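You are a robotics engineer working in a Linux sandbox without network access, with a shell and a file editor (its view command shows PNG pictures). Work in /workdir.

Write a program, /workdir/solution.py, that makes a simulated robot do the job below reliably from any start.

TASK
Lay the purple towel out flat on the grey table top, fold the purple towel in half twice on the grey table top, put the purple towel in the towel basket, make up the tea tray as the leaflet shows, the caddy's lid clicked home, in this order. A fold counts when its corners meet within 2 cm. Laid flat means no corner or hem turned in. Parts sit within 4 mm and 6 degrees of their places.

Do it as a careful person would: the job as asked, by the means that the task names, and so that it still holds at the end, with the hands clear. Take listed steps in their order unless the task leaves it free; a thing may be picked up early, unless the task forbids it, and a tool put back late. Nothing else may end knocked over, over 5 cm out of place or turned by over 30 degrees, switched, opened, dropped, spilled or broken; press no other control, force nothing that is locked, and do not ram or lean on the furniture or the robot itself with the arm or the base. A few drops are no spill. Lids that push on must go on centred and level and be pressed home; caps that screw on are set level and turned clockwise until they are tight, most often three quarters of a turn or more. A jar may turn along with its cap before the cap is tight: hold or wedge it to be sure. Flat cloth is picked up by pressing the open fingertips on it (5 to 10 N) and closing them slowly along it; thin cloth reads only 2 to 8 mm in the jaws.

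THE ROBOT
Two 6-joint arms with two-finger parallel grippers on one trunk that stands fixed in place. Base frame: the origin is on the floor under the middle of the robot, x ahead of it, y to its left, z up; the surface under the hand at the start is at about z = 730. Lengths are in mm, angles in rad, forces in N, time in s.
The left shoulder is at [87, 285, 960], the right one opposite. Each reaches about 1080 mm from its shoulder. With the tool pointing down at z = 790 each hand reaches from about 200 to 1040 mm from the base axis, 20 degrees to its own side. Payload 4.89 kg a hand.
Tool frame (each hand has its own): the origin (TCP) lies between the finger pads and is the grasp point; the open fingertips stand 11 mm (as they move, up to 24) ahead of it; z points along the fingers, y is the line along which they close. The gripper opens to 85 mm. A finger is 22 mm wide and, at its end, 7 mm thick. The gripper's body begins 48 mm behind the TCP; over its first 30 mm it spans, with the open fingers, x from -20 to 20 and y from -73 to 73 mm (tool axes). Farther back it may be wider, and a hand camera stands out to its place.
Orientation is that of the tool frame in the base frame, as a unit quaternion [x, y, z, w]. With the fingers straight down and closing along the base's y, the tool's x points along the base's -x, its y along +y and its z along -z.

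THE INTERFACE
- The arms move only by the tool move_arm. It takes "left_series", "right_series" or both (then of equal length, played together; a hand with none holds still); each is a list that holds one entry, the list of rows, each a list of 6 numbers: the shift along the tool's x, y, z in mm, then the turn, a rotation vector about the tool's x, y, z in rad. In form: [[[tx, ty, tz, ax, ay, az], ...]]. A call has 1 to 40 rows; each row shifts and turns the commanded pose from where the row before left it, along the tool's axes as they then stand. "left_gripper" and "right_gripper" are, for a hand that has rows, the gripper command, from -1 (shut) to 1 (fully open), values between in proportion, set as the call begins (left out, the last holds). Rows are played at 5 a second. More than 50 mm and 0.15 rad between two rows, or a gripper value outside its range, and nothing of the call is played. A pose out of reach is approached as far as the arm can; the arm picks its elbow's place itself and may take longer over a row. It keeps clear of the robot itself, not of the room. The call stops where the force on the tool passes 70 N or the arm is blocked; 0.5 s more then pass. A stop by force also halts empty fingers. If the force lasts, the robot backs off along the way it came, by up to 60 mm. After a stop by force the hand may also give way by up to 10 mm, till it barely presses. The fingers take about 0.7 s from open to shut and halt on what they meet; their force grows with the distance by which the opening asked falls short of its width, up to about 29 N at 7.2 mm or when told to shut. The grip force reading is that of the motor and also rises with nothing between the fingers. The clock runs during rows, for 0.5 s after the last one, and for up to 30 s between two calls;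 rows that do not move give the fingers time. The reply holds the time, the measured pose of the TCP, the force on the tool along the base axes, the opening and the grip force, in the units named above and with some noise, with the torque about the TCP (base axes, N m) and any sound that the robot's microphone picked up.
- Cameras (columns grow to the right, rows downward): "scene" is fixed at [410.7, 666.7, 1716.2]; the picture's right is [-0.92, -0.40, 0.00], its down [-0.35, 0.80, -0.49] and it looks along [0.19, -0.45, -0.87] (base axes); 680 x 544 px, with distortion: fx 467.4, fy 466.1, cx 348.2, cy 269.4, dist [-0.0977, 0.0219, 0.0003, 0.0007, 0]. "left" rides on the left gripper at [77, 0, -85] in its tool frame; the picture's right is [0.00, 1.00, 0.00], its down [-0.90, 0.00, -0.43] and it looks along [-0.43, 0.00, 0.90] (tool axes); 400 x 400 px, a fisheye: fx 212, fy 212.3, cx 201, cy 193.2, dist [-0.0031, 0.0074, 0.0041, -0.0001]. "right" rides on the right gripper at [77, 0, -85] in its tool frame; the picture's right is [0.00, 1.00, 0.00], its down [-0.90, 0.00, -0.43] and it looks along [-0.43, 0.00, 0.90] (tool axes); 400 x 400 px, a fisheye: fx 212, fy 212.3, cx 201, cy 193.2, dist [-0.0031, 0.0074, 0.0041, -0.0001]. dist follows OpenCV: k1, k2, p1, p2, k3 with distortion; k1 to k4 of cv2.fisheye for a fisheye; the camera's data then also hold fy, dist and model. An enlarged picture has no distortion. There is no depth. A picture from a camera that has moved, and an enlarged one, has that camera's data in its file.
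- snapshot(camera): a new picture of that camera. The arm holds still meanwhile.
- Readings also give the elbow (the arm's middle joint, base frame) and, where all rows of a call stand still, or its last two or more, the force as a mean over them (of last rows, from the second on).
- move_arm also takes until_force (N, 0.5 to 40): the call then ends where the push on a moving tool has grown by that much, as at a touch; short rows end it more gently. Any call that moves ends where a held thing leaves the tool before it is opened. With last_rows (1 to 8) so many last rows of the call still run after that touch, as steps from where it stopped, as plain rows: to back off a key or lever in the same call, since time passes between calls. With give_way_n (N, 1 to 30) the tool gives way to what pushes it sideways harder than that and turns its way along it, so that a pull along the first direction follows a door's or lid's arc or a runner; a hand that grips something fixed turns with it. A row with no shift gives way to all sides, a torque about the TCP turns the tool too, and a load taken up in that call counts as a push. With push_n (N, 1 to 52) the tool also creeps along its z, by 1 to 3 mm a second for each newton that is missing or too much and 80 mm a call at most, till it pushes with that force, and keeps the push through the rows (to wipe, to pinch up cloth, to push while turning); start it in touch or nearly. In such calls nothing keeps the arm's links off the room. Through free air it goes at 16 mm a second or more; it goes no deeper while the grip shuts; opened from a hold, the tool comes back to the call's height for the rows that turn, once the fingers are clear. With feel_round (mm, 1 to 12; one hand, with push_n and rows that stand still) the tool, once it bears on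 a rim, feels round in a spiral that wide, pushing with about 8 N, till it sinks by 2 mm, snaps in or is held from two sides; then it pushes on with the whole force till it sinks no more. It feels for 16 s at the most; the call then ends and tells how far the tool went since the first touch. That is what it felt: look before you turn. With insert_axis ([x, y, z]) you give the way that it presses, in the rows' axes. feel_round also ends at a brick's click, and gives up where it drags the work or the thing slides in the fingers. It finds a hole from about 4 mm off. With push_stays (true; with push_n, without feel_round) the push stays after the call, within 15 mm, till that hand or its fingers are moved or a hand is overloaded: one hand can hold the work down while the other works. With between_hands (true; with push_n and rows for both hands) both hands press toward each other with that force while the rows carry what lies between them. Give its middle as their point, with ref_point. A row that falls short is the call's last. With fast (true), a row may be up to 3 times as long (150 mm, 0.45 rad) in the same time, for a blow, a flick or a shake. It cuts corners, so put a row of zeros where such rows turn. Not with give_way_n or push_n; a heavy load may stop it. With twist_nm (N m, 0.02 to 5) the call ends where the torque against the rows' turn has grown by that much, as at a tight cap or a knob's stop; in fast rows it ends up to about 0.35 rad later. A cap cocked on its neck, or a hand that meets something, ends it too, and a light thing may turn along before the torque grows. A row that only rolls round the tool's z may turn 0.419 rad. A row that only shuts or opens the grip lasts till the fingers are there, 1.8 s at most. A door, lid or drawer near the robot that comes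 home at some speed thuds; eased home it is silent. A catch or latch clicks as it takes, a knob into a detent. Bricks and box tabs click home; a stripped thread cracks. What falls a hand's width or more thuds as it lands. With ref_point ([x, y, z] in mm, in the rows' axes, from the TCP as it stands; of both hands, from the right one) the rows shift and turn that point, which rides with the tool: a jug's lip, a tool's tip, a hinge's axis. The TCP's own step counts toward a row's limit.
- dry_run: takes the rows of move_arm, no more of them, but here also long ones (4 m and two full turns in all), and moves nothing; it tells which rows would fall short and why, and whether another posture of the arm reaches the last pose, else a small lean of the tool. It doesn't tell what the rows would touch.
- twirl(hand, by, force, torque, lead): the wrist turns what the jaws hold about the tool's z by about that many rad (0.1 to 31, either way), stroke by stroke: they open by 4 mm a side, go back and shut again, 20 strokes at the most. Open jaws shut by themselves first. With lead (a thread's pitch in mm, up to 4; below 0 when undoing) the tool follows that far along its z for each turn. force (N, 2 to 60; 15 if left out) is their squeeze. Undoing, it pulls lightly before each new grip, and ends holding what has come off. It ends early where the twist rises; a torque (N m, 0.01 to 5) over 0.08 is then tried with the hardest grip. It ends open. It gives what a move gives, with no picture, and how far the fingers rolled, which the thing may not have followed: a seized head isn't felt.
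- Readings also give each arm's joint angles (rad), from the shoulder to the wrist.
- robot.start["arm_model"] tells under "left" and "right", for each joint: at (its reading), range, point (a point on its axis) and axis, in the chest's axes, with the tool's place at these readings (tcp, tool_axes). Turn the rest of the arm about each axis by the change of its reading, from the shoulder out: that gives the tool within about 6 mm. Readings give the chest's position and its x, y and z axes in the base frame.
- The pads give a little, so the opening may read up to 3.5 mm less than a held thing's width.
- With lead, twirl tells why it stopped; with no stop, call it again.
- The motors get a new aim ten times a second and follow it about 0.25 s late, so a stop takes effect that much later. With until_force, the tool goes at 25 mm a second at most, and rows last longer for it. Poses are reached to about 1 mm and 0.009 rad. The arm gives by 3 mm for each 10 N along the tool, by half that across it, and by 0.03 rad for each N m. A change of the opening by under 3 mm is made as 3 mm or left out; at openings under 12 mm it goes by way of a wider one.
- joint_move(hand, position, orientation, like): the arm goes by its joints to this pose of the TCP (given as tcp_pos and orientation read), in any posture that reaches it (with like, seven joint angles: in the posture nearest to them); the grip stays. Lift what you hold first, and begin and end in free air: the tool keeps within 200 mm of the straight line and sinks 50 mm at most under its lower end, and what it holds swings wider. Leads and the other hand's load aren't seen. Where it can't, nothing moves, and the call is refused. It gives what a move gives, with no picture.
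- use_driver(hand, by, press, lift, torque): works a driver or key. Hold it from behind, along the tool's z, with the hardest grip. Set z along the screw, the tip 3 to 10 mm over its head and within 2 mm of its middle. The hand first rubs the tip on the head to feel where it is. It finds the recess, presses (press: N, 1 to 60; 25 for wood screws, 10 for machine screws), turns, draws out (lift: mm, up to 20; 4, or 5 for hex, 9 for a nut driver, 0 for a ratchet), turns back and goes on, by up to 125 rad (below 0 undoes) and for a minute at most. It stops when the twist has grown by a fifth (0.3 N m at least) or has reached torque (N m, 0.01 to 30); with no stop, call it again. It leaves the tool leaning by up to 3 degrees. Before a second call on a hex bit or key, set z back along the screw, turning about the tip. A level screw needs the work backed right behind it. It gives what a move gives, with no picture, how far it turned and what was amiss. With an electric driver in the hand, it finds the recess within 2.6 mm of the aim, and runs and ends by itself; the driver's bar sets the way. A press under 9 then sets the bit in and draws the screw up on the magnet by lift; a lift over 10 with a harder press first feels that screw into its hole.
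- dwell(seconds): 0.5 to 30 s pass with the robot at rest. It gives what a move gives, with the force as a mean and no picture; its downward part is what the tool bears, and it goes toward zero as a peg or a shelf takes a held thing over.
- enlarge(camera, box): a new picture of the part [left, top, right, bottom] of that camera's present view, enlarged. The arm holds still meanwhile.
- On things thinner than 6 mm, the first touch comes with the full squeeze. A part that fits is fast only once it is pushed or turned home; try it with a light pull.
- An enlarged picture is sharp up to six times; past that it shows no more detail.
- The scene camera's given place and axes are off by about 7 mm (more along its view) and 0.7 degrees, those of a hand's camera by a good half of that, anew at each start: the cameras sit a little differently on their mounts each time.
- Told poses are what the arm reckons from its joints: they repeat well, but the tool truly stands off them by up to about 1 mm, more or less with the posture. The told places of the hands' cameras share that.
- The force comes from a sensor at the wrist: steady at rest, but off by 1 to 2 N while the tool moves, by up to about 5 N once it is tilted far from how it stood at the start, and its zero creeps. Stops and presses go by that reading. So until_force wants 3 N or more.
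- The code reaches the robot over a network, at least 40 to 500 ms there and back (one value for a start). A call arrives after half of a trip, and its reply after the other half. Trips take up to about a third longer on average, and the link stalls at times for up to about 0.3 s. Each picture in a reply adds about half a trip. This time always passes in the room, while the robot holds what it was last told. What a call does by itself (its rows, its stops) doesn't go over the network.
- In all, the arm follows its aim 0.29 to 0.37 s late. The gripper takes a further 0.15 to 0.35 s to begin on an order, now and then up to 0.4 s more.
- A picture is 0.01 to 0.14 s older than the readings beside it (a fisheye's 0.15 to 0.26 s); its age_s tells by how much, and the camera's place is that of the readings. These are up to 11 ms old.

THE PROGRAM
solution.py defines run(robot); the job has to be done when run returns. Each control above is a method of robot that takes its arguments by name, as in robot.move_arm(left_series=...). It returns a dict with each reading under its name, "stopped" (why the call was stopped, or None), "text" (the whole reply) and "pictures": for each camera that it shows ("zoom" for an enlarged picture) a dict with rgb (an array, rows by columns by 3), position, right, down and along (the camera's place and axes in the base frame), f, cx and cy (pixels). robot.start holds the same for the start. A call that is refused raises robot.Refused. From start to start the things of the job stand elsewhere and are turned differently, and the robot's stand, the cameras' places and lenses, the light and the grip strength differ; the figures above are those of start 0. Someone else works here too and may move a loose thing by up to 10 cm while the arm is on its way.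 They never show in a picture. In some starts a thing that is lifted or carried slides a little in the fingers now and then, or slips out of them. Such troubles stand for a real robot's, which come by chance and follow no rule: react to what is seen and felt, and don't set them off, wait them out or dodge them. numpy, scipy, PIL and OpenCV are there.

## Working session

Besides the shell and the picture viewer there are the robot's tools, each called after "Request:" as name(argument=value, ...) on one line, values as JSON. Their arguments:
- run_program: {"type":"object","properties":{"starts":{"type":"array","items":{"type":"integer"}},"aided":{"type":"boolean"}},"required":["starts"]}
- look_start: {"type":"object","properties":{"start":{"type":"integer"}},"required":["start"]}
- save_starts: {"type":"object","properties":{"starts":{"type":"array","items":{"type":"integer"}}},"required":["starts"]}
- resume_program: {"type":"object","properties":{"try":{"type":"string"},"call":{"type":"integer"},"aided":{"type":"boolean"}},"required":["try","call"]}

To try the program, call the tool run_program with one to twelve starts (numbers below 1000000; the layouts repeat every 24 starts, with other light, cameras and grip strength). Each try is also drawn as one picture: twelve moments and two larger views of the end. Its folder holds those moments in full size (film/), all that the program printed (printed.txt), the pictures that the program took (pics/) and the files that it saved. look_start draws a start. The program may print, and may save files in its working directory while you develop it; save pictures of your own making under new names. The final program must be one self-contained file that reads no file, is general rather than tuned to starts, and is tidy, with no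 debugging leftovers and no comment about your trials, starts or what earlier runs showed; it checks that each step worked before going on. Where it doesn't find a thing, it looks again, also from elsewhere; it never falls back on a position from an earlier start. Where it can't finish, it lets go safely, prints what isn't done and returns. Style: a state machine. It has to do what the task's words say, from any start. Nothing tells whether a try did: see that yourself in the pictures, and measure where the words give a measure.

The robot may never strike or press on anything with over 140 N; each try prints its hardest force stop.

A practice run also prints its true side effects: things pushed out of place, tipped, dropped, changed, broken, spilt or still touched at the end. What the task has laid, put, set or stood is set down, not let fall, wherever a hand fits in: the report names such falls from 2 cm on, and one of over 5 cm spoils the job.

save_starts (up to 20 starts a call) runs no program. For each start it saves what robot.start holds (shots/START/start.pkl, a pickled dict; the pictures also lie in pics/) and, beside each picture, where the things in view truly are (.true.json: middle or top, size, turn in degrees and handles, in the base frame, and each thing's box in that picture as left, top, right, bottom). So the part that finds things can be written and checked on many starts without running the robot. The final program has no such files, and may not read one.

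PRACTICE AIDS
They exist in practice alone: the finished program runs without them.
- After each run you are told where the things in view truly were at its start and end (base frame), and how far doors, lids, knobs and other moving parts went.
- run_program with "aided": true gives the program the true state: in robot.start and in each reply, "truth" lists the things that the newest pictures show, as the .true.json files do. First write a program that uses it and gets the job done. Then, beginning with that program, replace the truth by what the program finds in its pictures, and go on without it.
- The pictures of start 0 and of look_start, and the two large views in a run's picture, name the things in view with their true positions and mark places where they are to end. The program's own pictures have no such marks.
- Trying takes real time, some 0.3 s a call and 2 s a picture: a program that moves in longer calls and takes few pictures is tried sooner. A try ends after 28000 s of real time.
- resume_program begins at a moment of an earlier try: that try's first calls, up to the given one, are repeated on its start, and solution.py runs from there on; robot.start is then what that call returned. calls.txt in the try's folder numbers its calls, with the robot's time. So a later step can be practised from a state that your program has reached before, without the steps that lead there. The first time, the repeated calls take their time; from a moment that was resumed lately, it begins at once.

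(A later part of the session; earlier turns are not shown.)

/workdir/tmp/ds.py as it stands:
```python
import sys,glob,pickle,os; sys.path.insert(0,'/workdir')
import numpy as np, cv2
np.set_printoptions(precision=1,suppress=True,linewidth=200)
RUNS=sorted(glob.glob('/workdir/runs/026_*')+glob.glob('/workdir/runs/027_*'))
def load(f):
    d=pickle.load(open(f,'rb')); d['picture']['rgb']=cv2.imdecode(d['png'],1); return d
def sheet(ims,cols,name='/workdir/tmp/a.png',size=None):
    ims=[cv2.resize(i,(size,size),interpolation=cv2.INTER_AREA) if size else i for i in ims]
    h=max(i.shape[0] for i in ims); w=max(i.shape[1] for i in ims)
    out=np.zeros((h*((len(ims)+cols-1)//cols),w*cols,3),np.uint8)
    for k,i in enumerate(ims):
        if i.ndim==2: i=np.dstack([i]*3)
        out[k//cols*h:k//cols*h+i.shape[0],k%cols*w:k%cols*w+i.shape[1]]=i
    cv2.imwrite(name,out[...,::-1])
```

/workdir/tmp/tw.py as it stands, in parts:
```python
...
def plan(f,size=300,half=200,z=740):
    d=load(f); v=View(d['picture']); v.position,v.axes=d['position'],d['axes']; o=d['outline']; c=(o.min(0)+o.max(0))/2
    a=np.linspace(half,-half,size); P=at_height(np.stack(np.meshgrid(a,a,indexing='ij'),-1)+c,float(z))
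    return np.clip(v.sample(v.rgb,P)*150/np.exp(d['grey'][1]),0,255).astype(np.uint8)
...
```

```bash
cd /workdir; for s in 48 50 51 56 64; do echo "--- $s"; awk '/=== stow/{p=1} p{print} /TOWEL/{p=0}' runs/040_start$s/log.txt | grep -v enlarge | cut -c1-170; done; cat tmp/tw.py
```

```text
--- 48
=== stow call 218 real 1078
   #219 528.7 r [811.7, -138.9, 947.7, 0.1, -5.2, 0.0] F[0.0, -1.1, -0.1] w85.2 g0.0 j10   
   #221 532.6 l [369.9, 519.4, 1018.8, 0.2, 0.2, -0.1] F[0.0, 0.0, -0.1] w85.2 g0.0 j-42   
   #222 537.4 r [479.0, 356.7, 825.2, 42.7, 0.2, -14.0] F[0.3, -0.8, 0.3] w56.4 g0.1 j14   
   #223 539.3 r [479.0, 357.8, 762.2, 42.4, -0.2, -13.5] F[-1.5, 0.4, 4.6] w60.0 g2.0 j14   
   #224 541.0 r [479.2, 357.2, 759.9, 42.4, -0.2, -13.5] F[-1.2, 1.9, 5.2] w60.5 g1.8 j14 {'push_n': 8}  
   #225 543.7 r [483.8, 352.0, 760.0, 42.5, 0.1, -20.0] F[-1.1, 0.0, 6.5] w39.6 g1.1 j16 {'push_n': 8}  
   #226 545.5 r [488.4, 347.2, 761.0, 42.7, -0.2, -20.3] F[-2.3, 0.8, 8.5] w20.9 g0.1 j16 {'push_n': 8}  
   #227 547.3 r [492.6, 342.9, 764.4, 42.7, 0.1, -20.3] F[-2.1, -0.2, 9.5] w3.6 g5.0 j15 {'push_n': 8}  
   #228 551.5 r [514.4, 319.2, 1023.2, 42.5, -0.0, -0.1] F[-0.5, -0.8, -0.8] w3.6 g4.9 j7   
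   #229 557.9 r [663.9, -254.7, 1034.9, -34.7, 0.1, -0.1] F[-0.3, 0.3, 0.0] w3.6 g5.2 j38   
   #230 564.5 r [763.6, -109.9, 772.1, -34.6, -0.3, -9.5] F[-0.3, -0.5, 0.5] w3.6 g4.9 j51   
   #231 566.8 r [763.5, -109.8, 772.1, -34.6, -0.3, -9.6] F[-0.3, -0.3, 0.5] w33.6 g0.0 j51   
   #232 568.6 r [763.9, -108.5, 852.0, -34.6, -0.2, -9.5] F[-0.2, -0.7, -1.0] w33.6 g0.0 j51   
   #233 571.7 r [815.3, -138.9, 1068.1, -0.2, -5.2, 0.1] F[0.4, -0.4, -0.2] w85.2 g0.0 j11   
  * tidy? 2 [[567.0, -127.0], [572.0, -231.0], [753.0, -291.0], [774.0, -94.0]] [103.6 190.4 198.4 209.7] [-4.6 -5.3 -7.1 -4.7] 1.21 0.56
TOWEL folds 2 BAD spread 245 [[566, -225, 733], [768, -86, 744], [685, -207, 743], [680, -64, 739]] 0.35 792.0
--- 50
=== stow call 163 real 771
   #164 364.4 r [787.4, -442.8, 949.2, -0.1, -5.2, -0.3] F[0.5, 2.0, -0.8] w85.1 g0.0 j-12   
   #166 369.6 r [470.6, 55.3, 827.9, 42.9, 0.2, -13.7] F[-0.1, 0.9, -0.1] w56.4 g0.1 j-1   
   #167 371.0 r [471.5, 55.6, 761.0, 43.4, -0.1, -13.7] F[0.8, 0.9, 0.9] w56.4 g0.3 j-1   
   #168 372.5 r [471.7, 55.3, 756.5, 43.5, -0.1, -13.3] F[-3.1, 0.5, 9.0] w57.3 g2.5 j-2 {'push_n': 8}  
   #169 374.1 r [475.6, 52.2, 759.9, 43.5, -0.0, -19.7] F[-3.3, 3.0, 8.2] w37.5 g1.2 j0 {'push_n': 8}  
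   #170 376.3 r [481.3, 45.7, 759.5, 43.4, 0.2, -20.8] F[1.7, 0.7, 5.6] w20.5 g2.7 j0 {'push_n': 8}  
   #171 378.6 r [486.0, 40.7, 761.2, 43.4, 0.3, -20.7] F[2.0, 0.7, 7.5] w9.2 g34.5 j-1 {'push_n': 8}  
   #172 382.9 r [507.4, 18.7, 1031.8, 43.1, -0.6, -0.2] F[-0.3, 1.2, -1.1] w8.7 g32.9 j-11   
   #173 389.1 r [639.9, -559.9, 1031.1, -31.6, -0.2, 0.3] F[0.5, 1.2, -0.7] w8.7 g33.2 j5   
   #174 395.4 r [733.9, -410.9, 777.8, -31.3, 0.2, -9.6] F[-1.7, 1.3, 13.5] w8.7 g33.2 j24   
   #175 398.7 r [734.9, -410.0, 781.8, -31.3, 0.2, -9.3] F[0.5, 1.7, 0.1] w33.6 g0.1 j24   
   #176 400.3 r [733.2, -410.5, 851.7, -31.3, 0.2, -10.0] F[0.1, 1.8, -0.6] w33.6 g0.1 j24   
   #177 403.0 r [784.7, -440.2, 1068.6, -0.1, -5.2, 0.3] F[-0.4, 1.1, -0.6] w85.1 g0.0 j-12   
TOWEL folds 2 BAD spread 172 [[746, -319, 765], [699, -484, 762], [778, -337, 755], [766, -326, 754]] 0.27 775.0
=== stow call 319 real 2688
   #320 769.1 r [784.2, -440.0, 950.2, -0.2, -5.0, 0.1] F[0.1, 0.6, -0.5] w85.1 g0.0 j-12   
   #322 774.2 r [516.1, 39.1, 823.8, 43.8, -0.0, -14.0] F[0.7, 0.6, -0.2] w56.4 g0.1 j-5   
   #323 775.6 r [518.5, 40.3, 760.7, 43.8, -0.0, -14.0] F[0.3, 0.0, 0.7] w56.4 g0.5 j-5   
   #324 777.2 r [518.6, 39.5, 757.1, 43.9, 0.0, -13.8] F[-2.6, -0.3, 8.2] w56.8 g0.9 j-6 {'push_n': 8}  
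   #325 778.7 r [522.0, 36.2, 759.6, 43.8, 0.1, -19.3] F[-2.2, 3.7, 7.8] w37.3 g2.1 j-4 {'push_n': 8}  
   #326 781.0 r [527.9, 29.8, 759.5, 43.8, 0.2, -20.9] F[-0.8, 1.0, 6.4] w20.5 g1.9 j-5 {'push_n': 8}  
   #327 783.3 r [532.6, 25.4, 761.3, 43.4, 0.1, -20.5] F[-1.0, -0.7, 8.4] w8.7 g34.1 j-5 {'push_n': 8}  
   #328 787.7 r [553.9, 3.9, 1031.7, 43.7, -0.1, -0.1] F[-0.2, 1.5, -0.9] w8.5 g32.4 j-15   
   #329 793.7 r [642.2, -559.9, 1035.2, -31.2, -0.1, 0.1] F[0.0, 1.2, -0.7] w8.1 g32.8 j5   
   #330 800.0 r [733.8, -412.6, 778.5, -31.4, 0.3, -10.0] F[-0.8, 0.7, 16.1] w8.1 g32.3 j24   
   #331 803.5 r [734.9, -412.0, 783.2, -31.3, 0.3, -9.9] F[0.9, 1.3, 1.3] w34.0 g0.0 j24   
   #332 805.0 r [733.1, -412.4, 851.0, -31.3, 0.1, -10.1] F[0.6, 0.7, -0.9] w34.0 g0.1 j24   
   #333 807.8 r [784.0, -440.1, 1068.7, -0.2, -4.9, 0.1] F[0.1, 0.6, -0.6] w85.1 g0.0 j-12   
  * tidy? 2 [[632.0, -363.0], [666.0, -519.0], [819.0, -483.0], [792.0, -342.0]] [159.6 157.3 144.2 162.2] [-1.3 -8.3 -0.8 -7.8] 1.01 0.44
TOWEL folds 2 BAD spread 165 [[695, -425, 767], [676, -469, 759], [780, -345, 737], [793, -352, 753]] 0.25 780.0
--- 51
=== stow call 214 real 1035
   #215 489.4 l [371.3, 520.2, 1017.6, 0.0, 0.3, -0.1] F[-0.8, -1.5, 0.4] w85.3 g0.0 j-42   
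   #216 494.5 r [864.6, -265.6, 949.3, 0.1, -4.9, 0.0] F[0.1, 0.3, 0.1] w85.3 g0.0 j1   
   #218 499.6 r [585.3, 196.7, 826.9, 44.4, -0.0, -13.8] F[0.0, 0.8, 1.1] w56.4 g0.0 j-0   
   #219 501.1 r [585.1, 196.3, 760.8, 44.4, -0.0, -13.8] F[0.2, 0.5, 1.9] w56.4 g0.0 j-0   
   #220 502.7 r [585.5, 196.2, 758.5, 44.5, 0.1, -13.6] F[-1.0, 1.2, 6.3] w56.7 g1.0 j-0 {'push_n': 8}  
   #221 505.0 r [590.4, 191.5, 758.7, 44.5, 0.1, -19.8] F[0.2, -1.3, 6.7] w35.9 g0.7 j1 {'push_n': 8}  
   #222 507.2 r [595.0, 187.3, 759.2, 44.6, 0.4, -20.7] F[-1.1, 2.2, 6.7] w21.6 g2.7 j1 {'push_n': 8}  
   #223 509.6 r [599.6, 182.7, 761.2, 44.5, 0.1, -20.8] F[0.4, 0.4, 8.7] w11.1 g34.3 j0 {'push_n': 8}  
   #224 514.0 r [622.1, 156.7, 1031.0, 44.3, 0.0, 0.4] F[0.2, 0.8, -0.3] w10.5 g32.4 j-8   
   #225 520.2 r [878.0, -378.2, 1036.0, 33.6, -0.0, -0.1] F[0.6, 0.7, 0.2] w10.5 g32.9 j-40   
   #226 526.7 r [781.9, -234.7, 778.2, 33.9, 0.2, -10.1] F[0.9, -1.1, 14.6] w10.5 g32.3 j-27   
   #227 530.2 r [782.3, -234.1, 782.2, 34.0, 0.2, -10.0] F[0.0, 1.0, 1.6] w34.3 g0.0 j-27   
   #228 531.8 r [781.3, -235.0, 851.5, 34.0, 0.3, -10.0] F[1.0, 0.7, 0.5] w34.3 g0.1 j-27   
   #229 534.6 r [846.3, -262.4, 1073.8, 0.1, -1.1, 0.1] F[0.3, 1.0, 0.5] w85.3 g0.0 j2   
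  * tidy? 2 [[748.0, -156.0], [713.0, -317.0], [869.0, -338.0], [888.0, -200.0]] [165.5 157.8 139.4 146.4] [-11.7  -0.9  -8.3  -2. ] 1.01 0.28
TOWEL folds 2 BAD spread 34 [[752, -168, 737], [746, -187, 767], [750, -169, 747], [770, -163, 749]] 0.24 774.0
=== stow call 424 real 3131
   #425 1067.7 l [371.1, 521.0, 1017.9, -0.1, -0.1, -0.3] F[-0.9, -1.4, 0.5] w85.3 g0.1 j-42   
   #426 1070.5 r [863.2, -266.9, 949.5, 0.1, -4.8, 0.0] F[0.0, -0.2, 0.7] w85.3 g0.0 j1   
   #428 1075.6 r [616.6, 196.3, 827.4, 40.4, -0.2, -13.4] F[0.6, -0.4, 1.1] w56.4 g0.1 j2   
   #429 1077.0 r [618.8, 197.7, 764.3, 40.4, 0.2, -13.5] F[0.6, 2.9, 5.9] w59.1 g1.5 j2   
   #430 1078.7 r [618.4, 197.8, 763.1, 40.4, 0.3, -13.7] F[-0.2, 3.2, 7.5] w59.7 g2.7 j2 {'push_n': 8}  
   #431 1081.0 r [623.2, 190.2, 762.8, 40.6, 0.2, -20.2] F[1.1, -1.6, 6.5] w38.3 g0.1 j3 {'push_n': 8}  
   #432 1083.3 r [627.1, 186.4, 762.3, 40.6, 0.4, -20.9] F[-0.6, 1.0, 7.8] w22.7 g0.5 j3 {'push_n': 8}  
   #433 1084.9 r [631.0, 182.6, 765.1, 40.6, 0.2, -20.8] F[-2.0, 1.9, 9.9] w4.9 g5.8 j3 {'push_n': 8}  
   #434 1090.0 r [651.6, 155.0, 1031.1, 40.4, -0.1, 0.1] F[0.3, 0.0, 0.0] w2.4 g33.6 j-6   
   #435 1096.2 r [876.2, -380.1, 1036.2, 33.7, -0.2, -0.2] F[0.3, 0.5, 0.4] w2.4 g33.8 j-40   
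   #436 1102.7 r [781.3, -233.7, 772.3, 33.7, 0.4, -9.8] F[0.4, 0.3, 1.5] w2.4 g33.3 j-27   
   #437 1104.7 r [781.4, -233.7, 772.3, 33.7, -0.1, -9.9] F[0.2, 0.4, 1.1] w34.3 g0.2 j-27   
   #438 1106.4 r [781.0, -233.6, 851.6, 33.7, -0.1, -9.9] F[0.3, 0.1, 1.0] w34.3 g0.1 j-27   
   #439 1109.2 r [845.0, -264.3, 1074.1, 0.1, -0.9, 0.2] F[0.2, 0.4, 0.2] w85.3 g0.1 j1   
  * tidy? 2 [[797.0, -217.0], [755.0, -366.0], [856.0, -427.0], [972.0, -306.0]] [154.9 118.7 167.5 196.4] [-6.3 -3.9 -5.1 -2.4] 0.98 0.76
TOWEL folds 2 BAD spread 133 [[774, -236, 737], [785, -346, 739], [778, -327, 741], [758, -368, 763]] 0.23 796.0
--- 56
=== stow call 204 real 1034
   #205 458.6 r [882.2, -388.4, 946.3, -0.2, -5.3, 0.1] F[0.0, 0.2, 0.1] w85.0 g0.1 j-7   
   #207 462.9 l [368.5, 518.0, 1020.4, 0.2, -0.1, -0.2] F[0.5, 0.4, 0.1] w85.0 g0.0 j-42   
   #208 467.6 r [589.9, 127.1, 827.4, 39.9, 0.0, -13.7] F[-0.1, -1.0, 1.0] w56.0 g0.1 j0   
   #209 468.9 r [589.7, 126.9, 760.6, 39.9, -0.0, -13.6] F[-0.3, -0.8, 1.1] w56.0 g0.5 j0   
   #210 470.4 r [590.3, 125.6, 756.6, 40.0, 0.1, -13.5] F[-2.4, -0.3, 7.2] w56.3 g1.2 j0 {'push_n': 8}  
   #211 471.9 r [594.0, 122.6, 758.9, 40.1, -0.1, -19.4] F[-3.7, 1.9, 7.9] w36.0 g1.3 j1 {'push_n': 8}  
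   #212 474.2 r [599.9, 115.4, 759.1, 39.9, 0.1, -20.7] F[0.3, -1.4, 6.2] w21.3 g2.4 j1 {'push_n': 8}  
   #213 476.4 r [604.5, 110.8, 760.3, 39.7, 0.3, -20.9] F[-0.7, -1.5, 9.2] w10.5 g28.2 j1 {'push_n': 8}  
   #214 480.7 r [623.4, 85.9, 1030.1, 40.0, -0.3, 0.2] F[0.2, -0.2, -0.3] w9.4 g26.7 j-8   
   #215 487.2 r [887.2, -497.4, 1032.6, 33.9, -0.0, 0.3] F[-0.3, -0.3, 0.5] w9.4 g26.3 j-49   
   #216 493.6 r [791.0, -354.5, 778.3, 34.1, 0.2, -10.4] F[0.1, -0.8, 13.6] w9.4 g25.8 j-37   
   #217 496.8 r [791.3, -354.6, 782.8, 34.1, 0.3, -10.4] F[0.4, -0.1, 1.4] w33.6 g0.0 j-37   
   #218 498.3 r [790.0, -354.1, 852.0, 34.1, -0.1, -10.0] F[0.3, -0.2, 0.4] w33.6 g0.1 j-37   
   #219 501.0 r [853.5, -382.0, 1073.5, 0.1, -1.0, 0.1] F[0.2, 0.0, -0.1] w85.0 g0.1 j-7   
  * tidy? 2 [[750.0, -271.0], [709.0, -430.0], [866.0, -457.0], [894.0, -315.0]] [163.3 160.  143.7 150.6] [-7.3 -1.5 -6.2 -2. ] 1.03 0.49
TOWEL folds 2 BAD spread 51 [[758, -279, 737], [752, -324, 758], [756, -277, 745], [768, -276, 742]] 0.25 781.0
--- 64
=== stow call 199 real 904
   #200 434.9 l [369.5, 518.7, 1021.1, 0.2, 0.0, 0.3] F[0.1, -0.6, -0.7] w84.8 g0.1 j-42   
   #201 440.1 r [899.6, -270.3, 948.1, -0.1, -5.0, 0.2] F[-0.5, 0.1, 0.1] w85.3 g0.1 j1   
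   #203 445.6 r [578.3, 204.7, 826.7, 42.4, -0.3, -13.7] F[0.8, -1.2, -0.1] w56.4 g0.0 j3   
   #204 447.1 r [579.6, 204.4, 760.0, 42.4, 0.1, -13.7] F[0.3, -1.1, 0.7] w56.4 g0.1 j3   
   #205 448.7 r [580.1, 204.4, 756.3, 42.4, 0.1, -13.5] F[-3.2, -0.8, 7.9] w56.8 g1.3 j2 {'push_n': 8}  
   #206 451.1 r [584.2, 200.2, 759.1, 42.0, 0.2, -19.9] F[-0.9, 0.3, 7.3] w36.0 g1.6 j4 {'push_n': 8}  
   #207 452.7 r [589.1, 195.0, 758.2, 42.4, 0.5, -20.6] F[-1.2, 0.9, 6.7] w20.9 g2.8 j3 {'push_n': 8}  
   #208 454.4 r [593.7, 190.4, 759.7, 42.0, 0.7, -20.9] F[0.0, -0.8, 8.6] w11.2 g38.7 j3 {'push_n': 8}  
   #209 458.8 r [616.5, 166.3, 1029.9, 42.2, -0.7, 0.1] F[0.2, 0.0, -1.0] w10.8 g35.7 j-5   
   #210 464.7 r [728.0, -357.5, 1032.9, -48.7, -0.2, 0.1] F[-0.3, 0.7, -0.2] w10.4 g35.6 j42   
   #211 471.2 r [858.9, -243.0, 777.4, -48.9, 0.4, -9.7] F[-0.7, -1.3, 10.6] w10.4 g35.2 j54   
   #212 474.5 r [859.7, -242.4, 781.5, -48.9, 0.5, -9.4] F[0.9, -0.7, 1.1] w34.4 g0.0 j54   
   #213 476.1 r [858.8, -243.8, 851.8, -48.9, -0.0, -10.0] F[0.0, -0.6, -0.5] w34.4 g0.0 j54   
   #214 479.4 r [852.8, -265.4, 1079.0, -0.3, 2.9, 0.0] F[-0.3, 0.0, -0.3] w85.3 g0.1 j2   
TOWEL folds 2 BAD spread 27 [[908, -213, 739], [906, -206, 773], [921, -221, 754], [918, -230, 748]] 0.24 780.0
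from ds import *
from solution import *
def plan(f,size=300,half=200,z=740):
    d=load(f); v=View(d['picture']); v.position,v.axes=d['position'],d['axes']; o=d['outline']; c=(o.min(0)+o.max(0))/2
    a=np.linspace(half,-half,size); P=at_height(np.stack(np.meshgrid(a,a,indexing='ij'),-1)+c,float(z))
    return np.clip(v.sample(v.rgb,P)*150/np.exp(d['grey'][1]),0,255).astype(np.uint8)
if __name__=='__main__':
    first,size=int(sys.argv[1]),int(sys.argv[2]); rs=sys.argv[3:]; out=[]; n=max(len(glob.glob(r+'/towel*.pkl')) for r in rs); idx=range(first,n+1)
    for r in rs:
        for i in idx:
            f=f'{r}/towel{i}.pkl'; im=plan(f,size) if os.path.exists(f) else np.zeros((size,size,3),np.uint8)
            cv2.putText(im,r.split('start')[-1]+':'+str(i),(2,12),0,0.4,(0,0,0)); out.append(im)
    per=max(1,1500//(size*len(idx))); sheet(out,len(idx)*min(per,len(rs)))
```

```bash
cd /workdir; ls runs | tr '\n' ' '; echo; for r in runs/01[2-9]* runs/02* runs/03[0-5]*; do echo "-- $r"; grep -h -v "^   #" $r/log.txt 2>/dev/null | grep -iE "stow|basket|lift|carr|put" | cut -c1-200 | head -12; done 2>/dev/null | head -150
```

```text
003_start0 004_start0 005_start1 005_start10 005_start11 005_start12 005_start21 005_start7 006_start12 007_start12 008_start12 009_start12 010_start12 011_start12 012_start12 013_start12 014_start12 015_start12 016_start12 017_start0 018_start0 019_start0 020_start0 021_start0 022_start0 023_start0 024_start24 024_start25 024_start26 024_start27 024_start28 024_start29 024_start30 024_start31 024_start32 024_start33 024_start34 024_start35 025_start24 026_start24 027_start25 027_start26 027_start27 027_start28 027_start29 027_start30 027_start31 027_start32 027_start33 027_start34 027_start35 027_start36 028_start0 029_start36 030_start0 031_start300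 032_start588 033_start1020 033_start1044 033_start1068 033_start1092 033_start1116 033_start1140 033_start876 033_start900 033_start924 033_start948 033_start972 033_start996 034_start49 035_start49 036_start49 037_start0 038_start49 039_start49 040_start48 040_start50 040_start51 040_start52 040_start53 040_start55 040_start56 040_start64 
-- runs/012_start12
-- runs/013_start12
-- runs/014_start12
-- runs/015_start12
-- runs/016_start12
-- runs/017_start0
-- runs/018_start0
-- runs/019_start0
-- runs/020_start0
-- runs/021_start0
-- runs/022_start0
-- runs/023_start0
-- runs/024_start24
-- runs/024_start25
-- runs/024_start26
-- runs/024_start27
-- runs/024_start28
-- runs/024_start29
-- runs/024_start30
-- runs/024_start31
-- runs/024_start32
-- runs/024_start33
-- runs/024_start34
-- runs/024_start35
-- runs/025_start24
-- runs/026_start24
-- runs/027_start25
-- runs/027_start26
-- runs/027_start27
-- runs/027_start28
-- runs/027_start29
-- runs/027_start30
-- runs/027_start31
-- runs/027_start32
-- runs/027_start33
-- runs/027_start34
-- runs/027_start35
-- runs/027_start36
-- runs/028_start0
-- runs/029_start36
  err basket [ 780.1 -389.3  730.    -3. ] [-1.1  1.3] 0.0
  err basket [ 780.1 -389.3  730.    -3. ] [-1.1  1.3] 0.0
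-- runs/030_start0
-- runs/031_start300
    rig.go(side, with_height(pose, self.carry_height(move)))
-- runs/032_start588
    stow(job,spy,k,*v)
  File "solution.py", line 1648, in stow
-- runs/033_start1020
-- runs/033_start1044
-- runs/033_start1068
-- runs/033_start1092
    stow(job,spy,k,*v)
  File "solution.py", line 1648, in stow
-- runs/033_start1116
-- runs/033_start1140
-- runs/033_start876
-- runs/033_start900
-- runs/033_start924
-- runs/033_start948
    rig.go(side, with_height(pose, self.carry_height(move)))
-- runs/033_start972
-- runs/033_start996
-- runs/034_start49
  * trays [np.float32(0.61), np.float32(0.61)] baskets [np.float32(0.44), np.float32(0.41), np.float32(0.39), np.float32(0.3)]
=== stow call 240 real 704
  * trays [np.float32(0.61), np.float32(0.61)] baskets []
  * trays [np.float32(0.61), np.float32(0.61), np.float32(0.52), np.float32(0.49), np.float32(0.29)] baskets []
  * TROUBLE survey not found: basket
  * trays [np.float32(0.6), np.float32(0.6)] baskets []
  * trays [np.float32(0.6), np.float32(0.6), np.float32(0.52), np.float32(0.48), np.float32(0.31)] baskets []
  * TROUBLE survey not found: basket
  * trays [np.float32(0.6), np.float32(0.6)] baskets []
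  * trays [np.float32(0.6), np.float32(0.6), np.float32(0.52), np.float32(0.48), np.float32(0.29)] baskets []
  * TROUBLE survey not found: basket
  * trays [np.float32(0.6), np.float32(0.6)] baskets []
-- runs/035_start49
=== stow call 243 real 4
  * trays [np.float32(0.61), np.float32(0.6)] baskets [np.float32(0.45), np.float32(0.41), np.float32(0.36), np.float32(0.35)]
  * trays [np.float32(0.61), np.float32(0.6)] baskets [np.float32(0.45), np.float32(0.42), np.float32(0.36), np.float32(0.35)]
```

```bash
cd /workdir; cd tmp; python3 - <<'E'
from tw import *
out=[]
for s,ids in ((48,(5,6)),(50,(5,6)),(51,(6,7)),(56,(7,8)),(64,(5,6))):
    print(s,sorted(glob.glob(f'../runs/040_start{s}/towel*.pkl')))
E
cd ..; python3 tmp/tw.py 3 250 runs/040_start64 runs/040_start56 >/dev/null; grep -c . tmp/ds.py; cat tmp/ds.py
```

```text
48 ['../runs/040_start48/towel1.pkl', '../runs/040_start48/towel10.pkl', '../runs/040_start48/towel11.pkl', '../runs/040_start48/towel12.pkl', '../runs/040_start48/towel13.pkl', '../runs/040_start48/towel14.pkl', '../runs/040_start48/towel15.pkl', '../runs/040_start48/towel2.pkl', '../runs/040_start48/towel3.pkl', '../runs/040_start48/towel4.pkl', '../runs/040_start48/towel5.pkl', '../runs/040_start48/towel6.pkl', '../runs/040_start48/towel7.pkl', '../runs/040_start48/towel8.pkl', '../runs/040_start48/towel9.pkl']
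50 ['../runs/040_start50/towel1.pkl', '../runs/040_start50/towel10.pkl', '../runs/040_start50/towel11.pkl', '../runs/040_start50/towel12.pkl', '../runs/040_start50/towel13.pkl', '../runs/040_start50/towel14.pkl', '../runs/040_start50/towel15.pkl', '../runs/040_start50/towel16.pkl', '../runs/040_start50/towel2.pkl', '../runs/040_start50/towel3.pkl', '../runs/040_start50/towel4.pkl', '../runs/040_start50/towel5.pkl', '../runs/040_start50/towel6.pkl', '../runs/040_start50/towel7.pkl', '../runs/040_start50/towel8.pkl', '../runs/040_start50/towel9.pkl']
51 ['../runs/040_start51/towel1.pkl', '../runs/040_start51/towel10.pkl', '../runs/040_start51/towel11.pkl', '../runs/040_start51/towel12.pkl', '../runs/040_start51/towel13.pkl', '../runs/040_start51/towel14.pkl', '../runs/040_start51/towel15.pkl', '../runs/040_start51/towel16.pkl', '../runs/040_start51/towel17.pkl', '../runs/040_start51/towel18.pkl', '../runs/040_start51/towel19.pkl', '../runs/040_start51/towel2.pkl', '../runs/040_start51/towel3.pkl', '../runs/040_start51/towel4.pkl', '../runs/040_start51/towel5.pkl', '../runs/040_start51/towel6.pkl', '../runs/040_start51/towel7.pkl', '../runs/040_start51/towel8.pkl', '../runs/040_start51/towel9.pkl']
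56 ['../runs/040_start56/towel1.pkl', '../runs/040_start56/towel10.pkl', '../runs/040_start56/towel11.pkl', '../runs/040_start56/towel12.pkl', '../runs/040_start56/towel13.pkl', '../runs/040_start56/towel14.pkl', '../runs/040_start56/towel15.pkl', '../runs/040_start56/towel16.pkl', '../runs/040_start56/towel2.pkl', '../runs/040_start56/towel3.pkl', '../runs/040_start56/towel4.pkl', '../runs/040_start56/towel5.pkl', '../runs/040_start56/towel6.pkl', '../runs/040_start56/towel7.pkl', '../runs/040_start56/towel8.pkl', '../runs/040_start56/towel9.pkl']
64 ['../runs/040_start64/towel1.pkl', '../runs/040_start64/towel10.pkl', '../runs/040_start64/towel11.pkl', '../runs/040_start64/towel12.pkl', '../runs/040_start64/towel13.pkl', '../runs/040_start64/towel14.pkl', '../runs/040_start64/towel15.pkl', '../runs/040_start64/towel16.pkl', '../runs/040_start64/towel2.pkl', '../runs/040_start64/towel3.pkl', '../runs/040_start64/towel4.pkl', '../runs/040_start64/towel5.pkl', '../runs/040_start64/towel6.pkl', '../runs/040_start64/towel7.pkl', '../runs/040_start64/towel8.pkl', '../runs/040_start64/towel9.pkl']
14
import sys,glob,pickle,os; sys.path.insert(0,'/workdir')
import numpy as np, cv2
np.set_printoptions(precision=1,suppress=True,linewidth=200)
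RUNS=sorted(glob.glob('/workdir/runs/026_*')+glob.glob('/workdir/runs/027_*'))
def load(f):
    d=pickle.load(open(f,'rb')); d['picture']['rgb']=cv2.imdecode(d['png'],1); return d
def sheet(ims,cols,name='/workdir/tmp/a.png',size=None):
    ims=[cv2.resize(i,(size,size),interpolation=cv2.INTER_AREA) if size else i for i in ims]
    h=max(i.shape[0] for i in ims); w=max(i.shape[1] for i in ims)
    out=np.zeros((h*((len(ims)+cols-1)//cols),w*cols,3),np.uint8)
    for k,i in enumerate(ims):
        if i.ndim==2: i=np.dstack([i]*3)
        out[k//cols*h:k//cols*h+i.shape[0],k%cols*w:k%cols*w+i.shape[1]]=i
    cv2.imwrite(name,out[...,::-1])
```

```bash
cd /workdir; cat exp/t2.py; echo ------; cat exp/r1.py exp/r2.py; for r in runs/032* runs/033*; do echo "-- $r"; grep -h -v "^   #" $r/log.txt 2>/dev/null | grep -E "TOWEL" | tail -4 | cut -c1-160; done
```

```text
import traceback
def spread_of(k): return max(distance(a,b) for a in k for b in k)
def rel(spy,label):
    t=spy.truth['purple towel'][0]; k=np.array(t['own_corners']); o=k[np.argmin(k[:,2])] if 0 else k[0]
    log('CORNERS',label,'spread %.0f'%spread_of(k),k[0].astype(int).tolist(),(k[1:]-k[0]).astype(int).tolist(),t['lies_open'],t['top_z']); return k
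def peek(spy,label):
    spy.enlarge(camera='scene',box=[0,0,680,544]); return rel(spy,label)
def stow(job,spy,k,edge,along,lean):
    rig,T,w=job.rig,job.towel,job.world; a=rig.arms['right']
    away,left=corner_axes(k); L=140
    if edge=='near': point,out=k[0]-left*along,-away
    if edge=='left': point,out=k[0]+away*along,left
    if edge=='far': point,out=k[3]-left*along,away
    if edge=='right': point,out=k[1]+away*along,-left
    if edge=='corner': point,out,L=k[0]-unit(left-away)*8,unit(left-away),190
    T.pinch_hem('right',point,out,56,20,15,(38,22,0)); log('width',rig.width('right'))
    yaw=rig.pose('right')[3]; sign=np.sign(heading(yaw+90)@out); rel_yaw=yaw-bearing(out)
    def arc(hem,out,z,n=7):
        return [tip_pose(at_height(hem-out*L*(1-np.cos(t)),z+L*np.sin(t)),0,bearing(out)+rel_yaw,0,sign*(-10+(lean+10)*min(t/1.0,1))) for t in np.linspace(0,np.pi/2,n)]
    up=[tip_pose(at_height(point-out*(40+0.1*h),738+h),0,yaw,0,sign*(-20+(lean+20)*min(h/90,1))) for h in (15,45,90,L+70)]
    log('reach',[a.reaches(p) for p in up])
    rig.go('right',*up,speed=100,wait=2); peek(spy,'hanging')
    outs=[heading(w.basket[3]+90*q+(45 if edge=='corner' else 0)) for q in range(4)]
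    o=max(outs,key=lambda o:o@unit(w.basket[:2]-a.base[:2]))
    down=arc(w.basket[:2]+o*(L/2-12),o,748)[::-1]; down=[shifted(p,at_height(-o*10*(1-i/6),0.)) for i,p in enumerate(down)]; down.insert(0,with_height(down[0],up[-1][2]))
    log('reach',[a.reaches(p) for p in down])
    rig.go('right',down[0],speed=130,wait=4)
    rig.go('right',*down[1:],speed=80,wait=2); peek(spy,'landed')
    T.let_go(34); T.look(w.basket[:2],20); rel(spy,'FINAL')
V=[('near',75,50),('near',45,50),('near',60,0),('corner',0,50),('corner',0,0),('far',75,50),('right',75,50),('right',75,0),('near',75,25),('near',30,50),('near',28,0),('far',75,0)]
def run(robot):
    spy=Spy(robot); job=Job(spy); w=job.world; T=job.towel; v=V[start_no()//24%len(V)]; log('VARIANT',v)
    try:
        log('missing',job.surveyor.survey(),w.front,w.left)
        try: job.make_room()
        except Trouble as e:
            log('TROUBLE',e); job.rig.travel({s:with_height(job.rig.pose(s),950) for s in SIDES}); job.surveyor.survey(); job.make_room()
        o=T.look(T.middle(),8); towel_truth(spy,'heap')
        T.spread(o); o=T.look(T.zone,5); towel_truth(spy,'flat'); k=T.flat_corners(o); log('corners',k.round().tolist())
        T.fold_first(k); o=T.look(T.zone-[70,0],10); towel_truth(spy,'fold1'); k=rectangle_corners(o); log('corners',k.round().tolist(),side_lengths(k)); dump_state(job)
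        T.fold_second(k); o=T.look(T.zone+[-70,70],14); rel(spy,'fold2'); k=rectangle_corners(o); log('corners',k.round().tolist(),side_lengths(k))
        stow(job,spy,k,*v)
    except Exception as e: log(traceback.format_exc())
    log('real',time.time()-spy.t0)
------
def run(robot):
    rig=Rig(robot); w=World(); a=rig.arms['left']
    trays=[(549,460,-88),(568,216,-77),(612,374,-92),(594,337,-87),(625,459,-83),(592,385,-86),(559,310,-99),(561,337,-92),(599,419,-97),(530,420,-90),(540,330,-100)]
    rig.go('left',np.array([500,400,1000,0,0,0.]))
    for t in trays:
        w.tray=np.array([t[0],t[1],730,t[2]],float); seat=w.seat(LEAFLET[0])
        for g in grasps('teapot'):
            if not g.steady: continue
            p=a.unwound(g.at(seat)); here=rig.pose('left')
            up=shifted(p,UP*115); track=[here+(up-here)*s for s in np.linspace(0,1,12)]+[p,backed_off(p,115)]
            r=robot.dry_run(left_series=[rig._rows(track)])
            log(t,p,[round(np.linalg.norm(a.posture(q)[0])) for q in (up,p,backed_off(p,115))],r['text'][:400].replace('\n',' '))
def run(robot):
    rig=Rig(robot)
    def dry(paths):
        k={}
        for s,P in paths.items():
            a=rig.arms[s]; t=[rig.pose(s)]
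            for p in P:
                p=a.unwound(np.array(p,float)); h=t[-1]; t+=[h+(p-h)*u for u in np.linspace(0,1,7)[1:]]
            k[s+'_series']=[rig._rows(t)]
        try: return robot.dry_run(**k)['text'].replace('\n',' ')[:150]
        except robot.Refused as e: return 'REF '+str(e)[:100]
    rig.move({'left':[np.array([560,260,950,0,0,0.])],'right':[np.array([560,-200,950,0,0,0.])]})
    for front,zy in((438,-110),(438,185),(538,-40),(538,125)):
        for far in SIDES:
            for lf,ln in((0,0),(10,10),(0,25),(15,20)):
                near=OTHER[far]; xn=front+34+22; xf=xn+116
                P={far:[[xf+(0 if far=='left' else 0),zy-140+(330 if far=='left' else 0),900,0,-lf,0],[xf,zy-140,800,0,-lf,0],[xf,zy-140,757,0,-lf,0],[xf,zy,870,0,-lf,0],[xf,zy+140,775,0,-lf,0]],
                   near:[[xn-60,zy-140+(330 if near=='left' else 0),900,180,-ln,0],[xn,zy-140,800,180,-ln,0],[xn,zy-140,757,180,-ln,0],[xn,zy,870,180,-ln,0],[xn,zy+140,775,180,-ln,0]]}
                # keep the near wrist on one side of its stop
                Q={far:P[far],near:[[*p[:3],0,ln,0] for p in P[near]]}
                log(front,zy,far,lf,ln,'cam in:',dry(Q))
    rig.rest('left')
    for front,y in((438,-110),(438,50),(438,260),(538,-40),(538,200)):
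        for az in(0,25,45):
            for tilt in(90,70):
                for flip in(1,-1):
                    p=np.array([front-15,y,745,az+90*flip,0,-tilt*flip],float)
                    log(front,y,az,tilt,flip,rig.arms['right'].reaches(p),round(rig.arms['right'].posture(p)[2]),dry({'right':[shifted(backed_off(p,60),UP*150),backed_off(p,60),p]}))
-- runs/032_start588
TOWEL heap [[524, 44, 734], [593, -53, 733], [632, -109, 737], [709, 156, 739]] 0.34 791.0
TOWEL flat [[517, 101, 733], [511, -216, 733], [812, -223, 736], [827, 85, 736]] 0.98 744.0
TOWEL fold1 [[534, 100, 733], [523, -216, 733], [516, -213, 743], [539, 102, 747]] 0.51 749.0
-- runs/033_start1020
TOWEL heap [[524, 44, 734], [593, -53, 733], [632, -109, 737], [709, 156, 739]] 0.34 791.0
TOWEL flat [[517, 109, 733], [507, -209, 733], [804, -216, 739], [829, 88, 736]] 0.97 750.0
TOWEL fold1 [[541, 111, 733], [512, -204, 733], [510, -202, 738], [544, 112, 749]] 0.51 750.0
-- runs/033_start1044
TOWEL heap [[524, 44, 734], [593, -53, 733], [632, -109, 737], [709, 156, 739]] 0.34 791.0
TOWEL flat [[520, 110, 733], [498, -207, 733], [813, -220, 733], [828, 89, 736]] 1.0 742.0
TOWEL fold1 [[534, 110, 733], [516, -206, 733], [514, -198, 742], [542, 116, 747]] 0.51 748.0
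-- runs/033_start1068
TOWEL heap [[524, 44, 734], [593, -53, 733], [632, -109, 737], [709, 156, 739]] 0.34 791.0
TOWEL flat [[517, 104, 733], [516, -214, 733], [810, -218, 736], [828, 90, 736]] 0.97 750.0
TOWEL fold1 [[537, 108, 733], [525, -208, 733], [516, -213, 740], [537, 102, 750]] 0.51 751.0
-- runs/033_start1092
TOWEL heap [[524, 44, 734], [593, -53, 733], [632, -109, 737], [709, 156, 739]] 0.34 791.0
TOWEL flat [[511, 116, 733], [503, -202, 733], [800, -210, 740], [822, 94, 735]] 0.97 750.0
TOWEL fold1 [[527, 121, 733], [505, -195, 733], [505, -200, 743], [526, 112, 751]] 0.51 751.0
-- runs/033_start1116
TOWEL heap [[524, 44, 734], [593, -53, 733], [632, -109, 737], [709, 156, 739]] 0.34 791.0
TOWEL flat [[515, 101, 733], [510, -217, 733], [810, -222, 735], [826, 84, 736]] 0.98 744.0
TOWEL fold1 [[538, 104, 733], [527, -212, 733], [524, -213, 743], [541, 102, 749]] 0.5 750.0
-- runs/033_start1140
-- runs/033_start876
-- runs/033_start900
-- runs/033_start924
TOWEL heap [[524, 44, 734], [593, -53, 733], [632, -109, 737], [709, 156, 739]] 0.34 791.0
TOWEL flat [[516, 111, 733], [493, -205, 733], [804, -224, 733], [827, 85, 736]] 1.0 739.0
TOWEL fold1 [[531, 109, 733], [516, -207, 733], [515, -201, 744], [538, 114, 747]] 0.51 749.0
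-- runs/033_start948
-- runs/033_start972
TOWEL heap [[524, 44, 734], [593, -53, 733], [632, -109, 737], [709, 156, 739]] 0.34 791.0
TOWEL flat [[519, 102, 733], [520, -216, 733], [819, -213, 733], [828, 92, 736]] 0.98 746.0
TOWEL fold1 [[543, 107, 733], [526, -209, 733], [511, -205, 742], [545, 109, 748]] 0.51 750.0
-- runs/033_start996
TOWEL heap [[524, 44, 734], [593, -53, 733], [632, -109, 737], [709, 156, 739]] 0.34 791.0
TOWEL flat [[517, 103, 733], [516, -214, 733], [810, -215, 735], [826, 93, 735]] 0.97 749.0
TOWEL fold1 [[538, 107, 733], [524, -210, 733], [512, -204, 736], [541, 111, 750]] 0.51 751.0
```

```bash
cd /workdir/tmp; python3 - <<'E'
from tw import *
out=[]
for s,ids in ((48,(6,7)),(50,(4,5)),(51,(5,6)),(56,(6,7)),(64,(4,5))):
    for i in ids:
        im=plan(f'../runs/040_start{s}/towel{i}.pkl',300,130,750); cv2.putText(im,f'{s}:{i}',(2,12),0,0.4,(0,0,0)); out.append(im)
sheet(out[0::2]+out[1::2],5)
E
```

```text
(no output)
```

View /workdir/tmp/a.png

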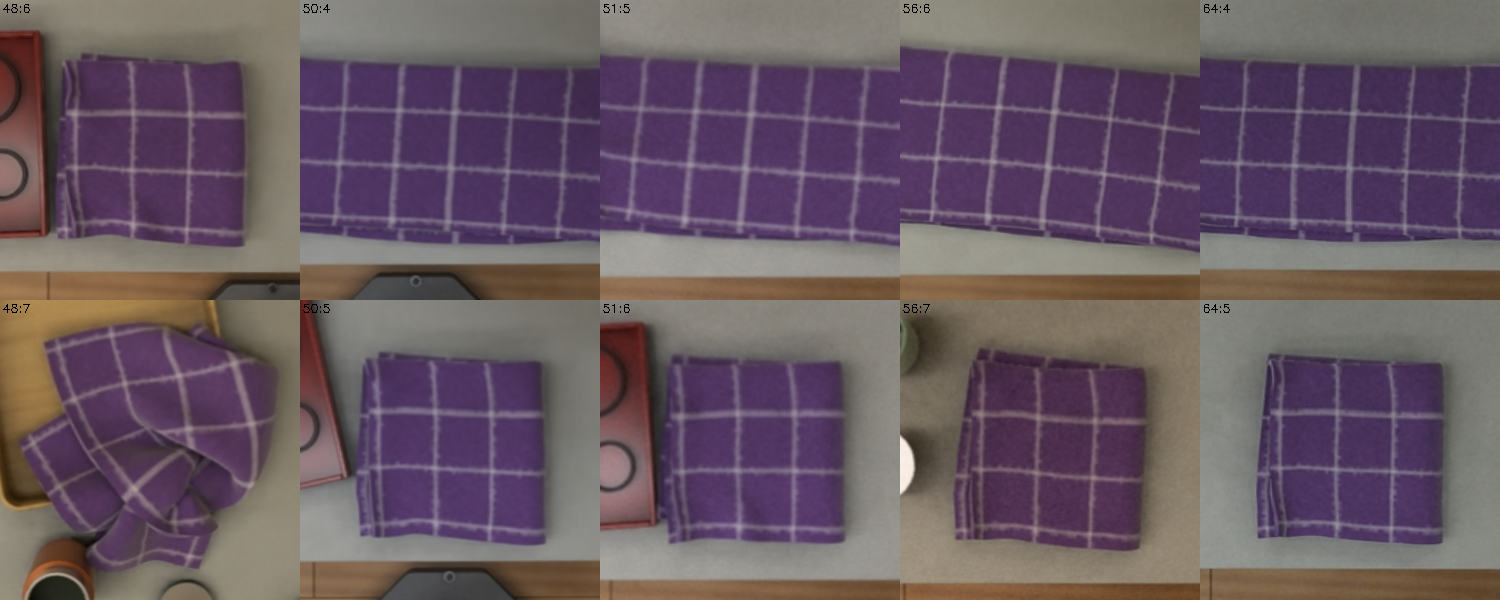

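```bash
cd /workdir; for r in runs/032* runs/033*; do echo "-- $r"; grep -h -v "^   #" $r/log.txt 2>/dev/null | grep -E "VARIANT|CORNERS|^width" | cut -c1-160; done
```

```text
-- runs/032_start588
VARIANT ('near', 75, 55)
CORNERS fold2 spread 59 [525, 75, 733] [[6, 42, 14], [3, 59, 2], [2, 1, 6]] 0.3 760.0
width 12.9
-- runs/033_start1020
VARIANT ('right', 75, 50)
CORNERS fold2 spread 19 [535, 103, 733] [[0, -9, 29], [-3, 10, 16], [2, 2, 6]] 0.26 762.0
width 11.5
CORNERS hanging spread 41 [537, -34, 817] [[4, 41, 12], [6, 22, -2], [16, 13, 2]] 0.1 968.0
CORNERS landed spread 27 [802, -458, 737] [[-27, 4, 23], [-26, 3, 9], [-9, 20, 4]] 0.19 793.0
CORNERS FINAL spread 30 [801, -459, 737] [[-30, 3, 16], [-25, 4, 1], [-8, 21, 2]] 0.2 803.0
-- runs/033_start1044
VARIANT ('right', 75, 0)
CORNERS fold2 spread 19 [533, 106, 733] [[-4, -7, 27], [-6, 12, 8], [7, 6, 4]] 0.27 762.0
width 11.2
CORNERS hanging spread 57 [535, -17, 805] [[-13, 56, 37], [-14, 39, 9], [2, 31, 5]] 0.09 972.0
CORNERS landed spread 48 [775, -436, 737] [[-21, -30, 27], [-42, -23, 9], [-36, -10, 8]] 0.21 785.0
CORNERS FINAL spread 50 [775, -436, 737] [[-22, -30, 26], [-44, -23, 8], [-38, -10, 7]] 0.24 785.0
-- runs/033_start1068
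VARIANT ('near', 75, 25)
CORNERS fold2 spread 30 [533, 102, 733] [[9, -17, 29], [2, 12, 12], [-3, -5, 8]] 0.27 762.0
width 11.2
CORNERS hanging spread 66 [567, 89, 956] [[60, -24, 14], [60, 10, 19], [-2, -12, 9]] 0.1 977.0
CORNERS landed spread 48 [866, -437, 759] [[-44, 19, 41], [-35, -26, 28], [0, 4, 7]] 0.18 800.0
CORNERS FINAL spread 38 [887, -445, 766] [[7, 24, 25], [6, -14, 12], [11, 3, 2]] 0.23 791.0
-- runs/033_start1092
VARIANT ('near', 30, 50)
CORNERS fold2 spread 186 [525, 117, 733] [[106, -151, 27], [4, 5, 15], [-3, -8, 9]] 0.26 775.0
width 9.9
-- runs/033_start1116
VARIANT ('near', 28, 0)
CORNERS fold2 spread 19 [535, 100, 733] [[5, -7, 31], [1, 12, 13], [2, -1, 6]] 0.26 764.0
width 13.9
CORNERS hanging spread 16 [596, 94, 942] [[5, -3, 44], [1, 12, 17], [1, 0, 11]] 0.11 986.0
CORNERS landed spread 25 [840, -412, 751] [[0, 15, 46], [2, -10, 20], [2, 2, 10]] 0.2 797.0
CORNERS FINAL spread 16 [898, -391, 761] [[-8, 7, 27], [4, -4, 14], [1, 8, 6]] 0.23 788.0
-- runs/033_start1140
VARIANT ('far', 75, 0)
-- runs/033_start876
VARIANT ('near', 75, 50)
-- runs/033_start900
VARIANT ('near', 45, 50)
-- runs/033_start924
VARIANT ('near', 60, 0)
CORNERS fold2 spread 21 [529, 106, 733] [[-5, -13, 28], [-4, 8, 10], [5, 6, 5]] 0.27 761.0
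width 13.2
CORNERS hanging spread 39 [563, 97, 949] [[36, -16, 42], [27, 12, 33], [23, 10, 22]] 0.11 991.0
CORNERS landed spread 37 [871, -424, 745] [[-36, 8, 55], [-18, -17, 42], [-11, -17, 28]] 0.21 800.0
CORNERS FINAL spread 22 [870, -444, 737] [[3, 12, 28], [-3, -9, 14], [-3, -4, 8]] 0.24 770.0
-- runs/033_start948
VARIANT ('corner', 0, 50)
-- runs/033_start972
VARIANT ('corner', 0, 0)
CORNERS fold2 spread 20 [544, 102, 733] [[7, 2, 28], [-3, 19, 10], [0, 3, 5]] 0.28 762.0
width 7.5
CORNERS hanging spread 13 [574, 62, 997] [[13, 1, 29], [11, 5, 11], [6, 1, 11]] 0.11 1026.0
CORNERS landed spread 16 [831, -311, 752] [[4, -9, 30], [9, -13, 12], [3, -6, 11]] 0.23 782.0
CORNERS FINAL spread 18 [866, -293, 761] [[1, -15, 17], [10, 1, 19], [4, 3, 13]] 0.24 781.0
-- runs/033_start996
VARIANT ('far', 75, 50)
CORNERS fold2 spread 22 [536, 103, 733] [[4, -13, 32], [-2, 8, 17], [1, 5, 5]] 0.26 765.0
width 13.9
CORNERS hanging spread 42 [674, 75, 815] [[-35, -23, 3], [-32, 1, 0], [-22, 4, 6]] 0.11 979.0
CORNERS landed spread 82 [862, -346, 736] [[-80, 16, 13], [-68, 31, 7], [-58, 21, 1]] 0.16 808.0
CORNERS FINAL spread 84 [856, -344, 737] [[-83, 15, 9], [-68, 32, 6], [-58, 22, 0]] 0.2 798.0
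```

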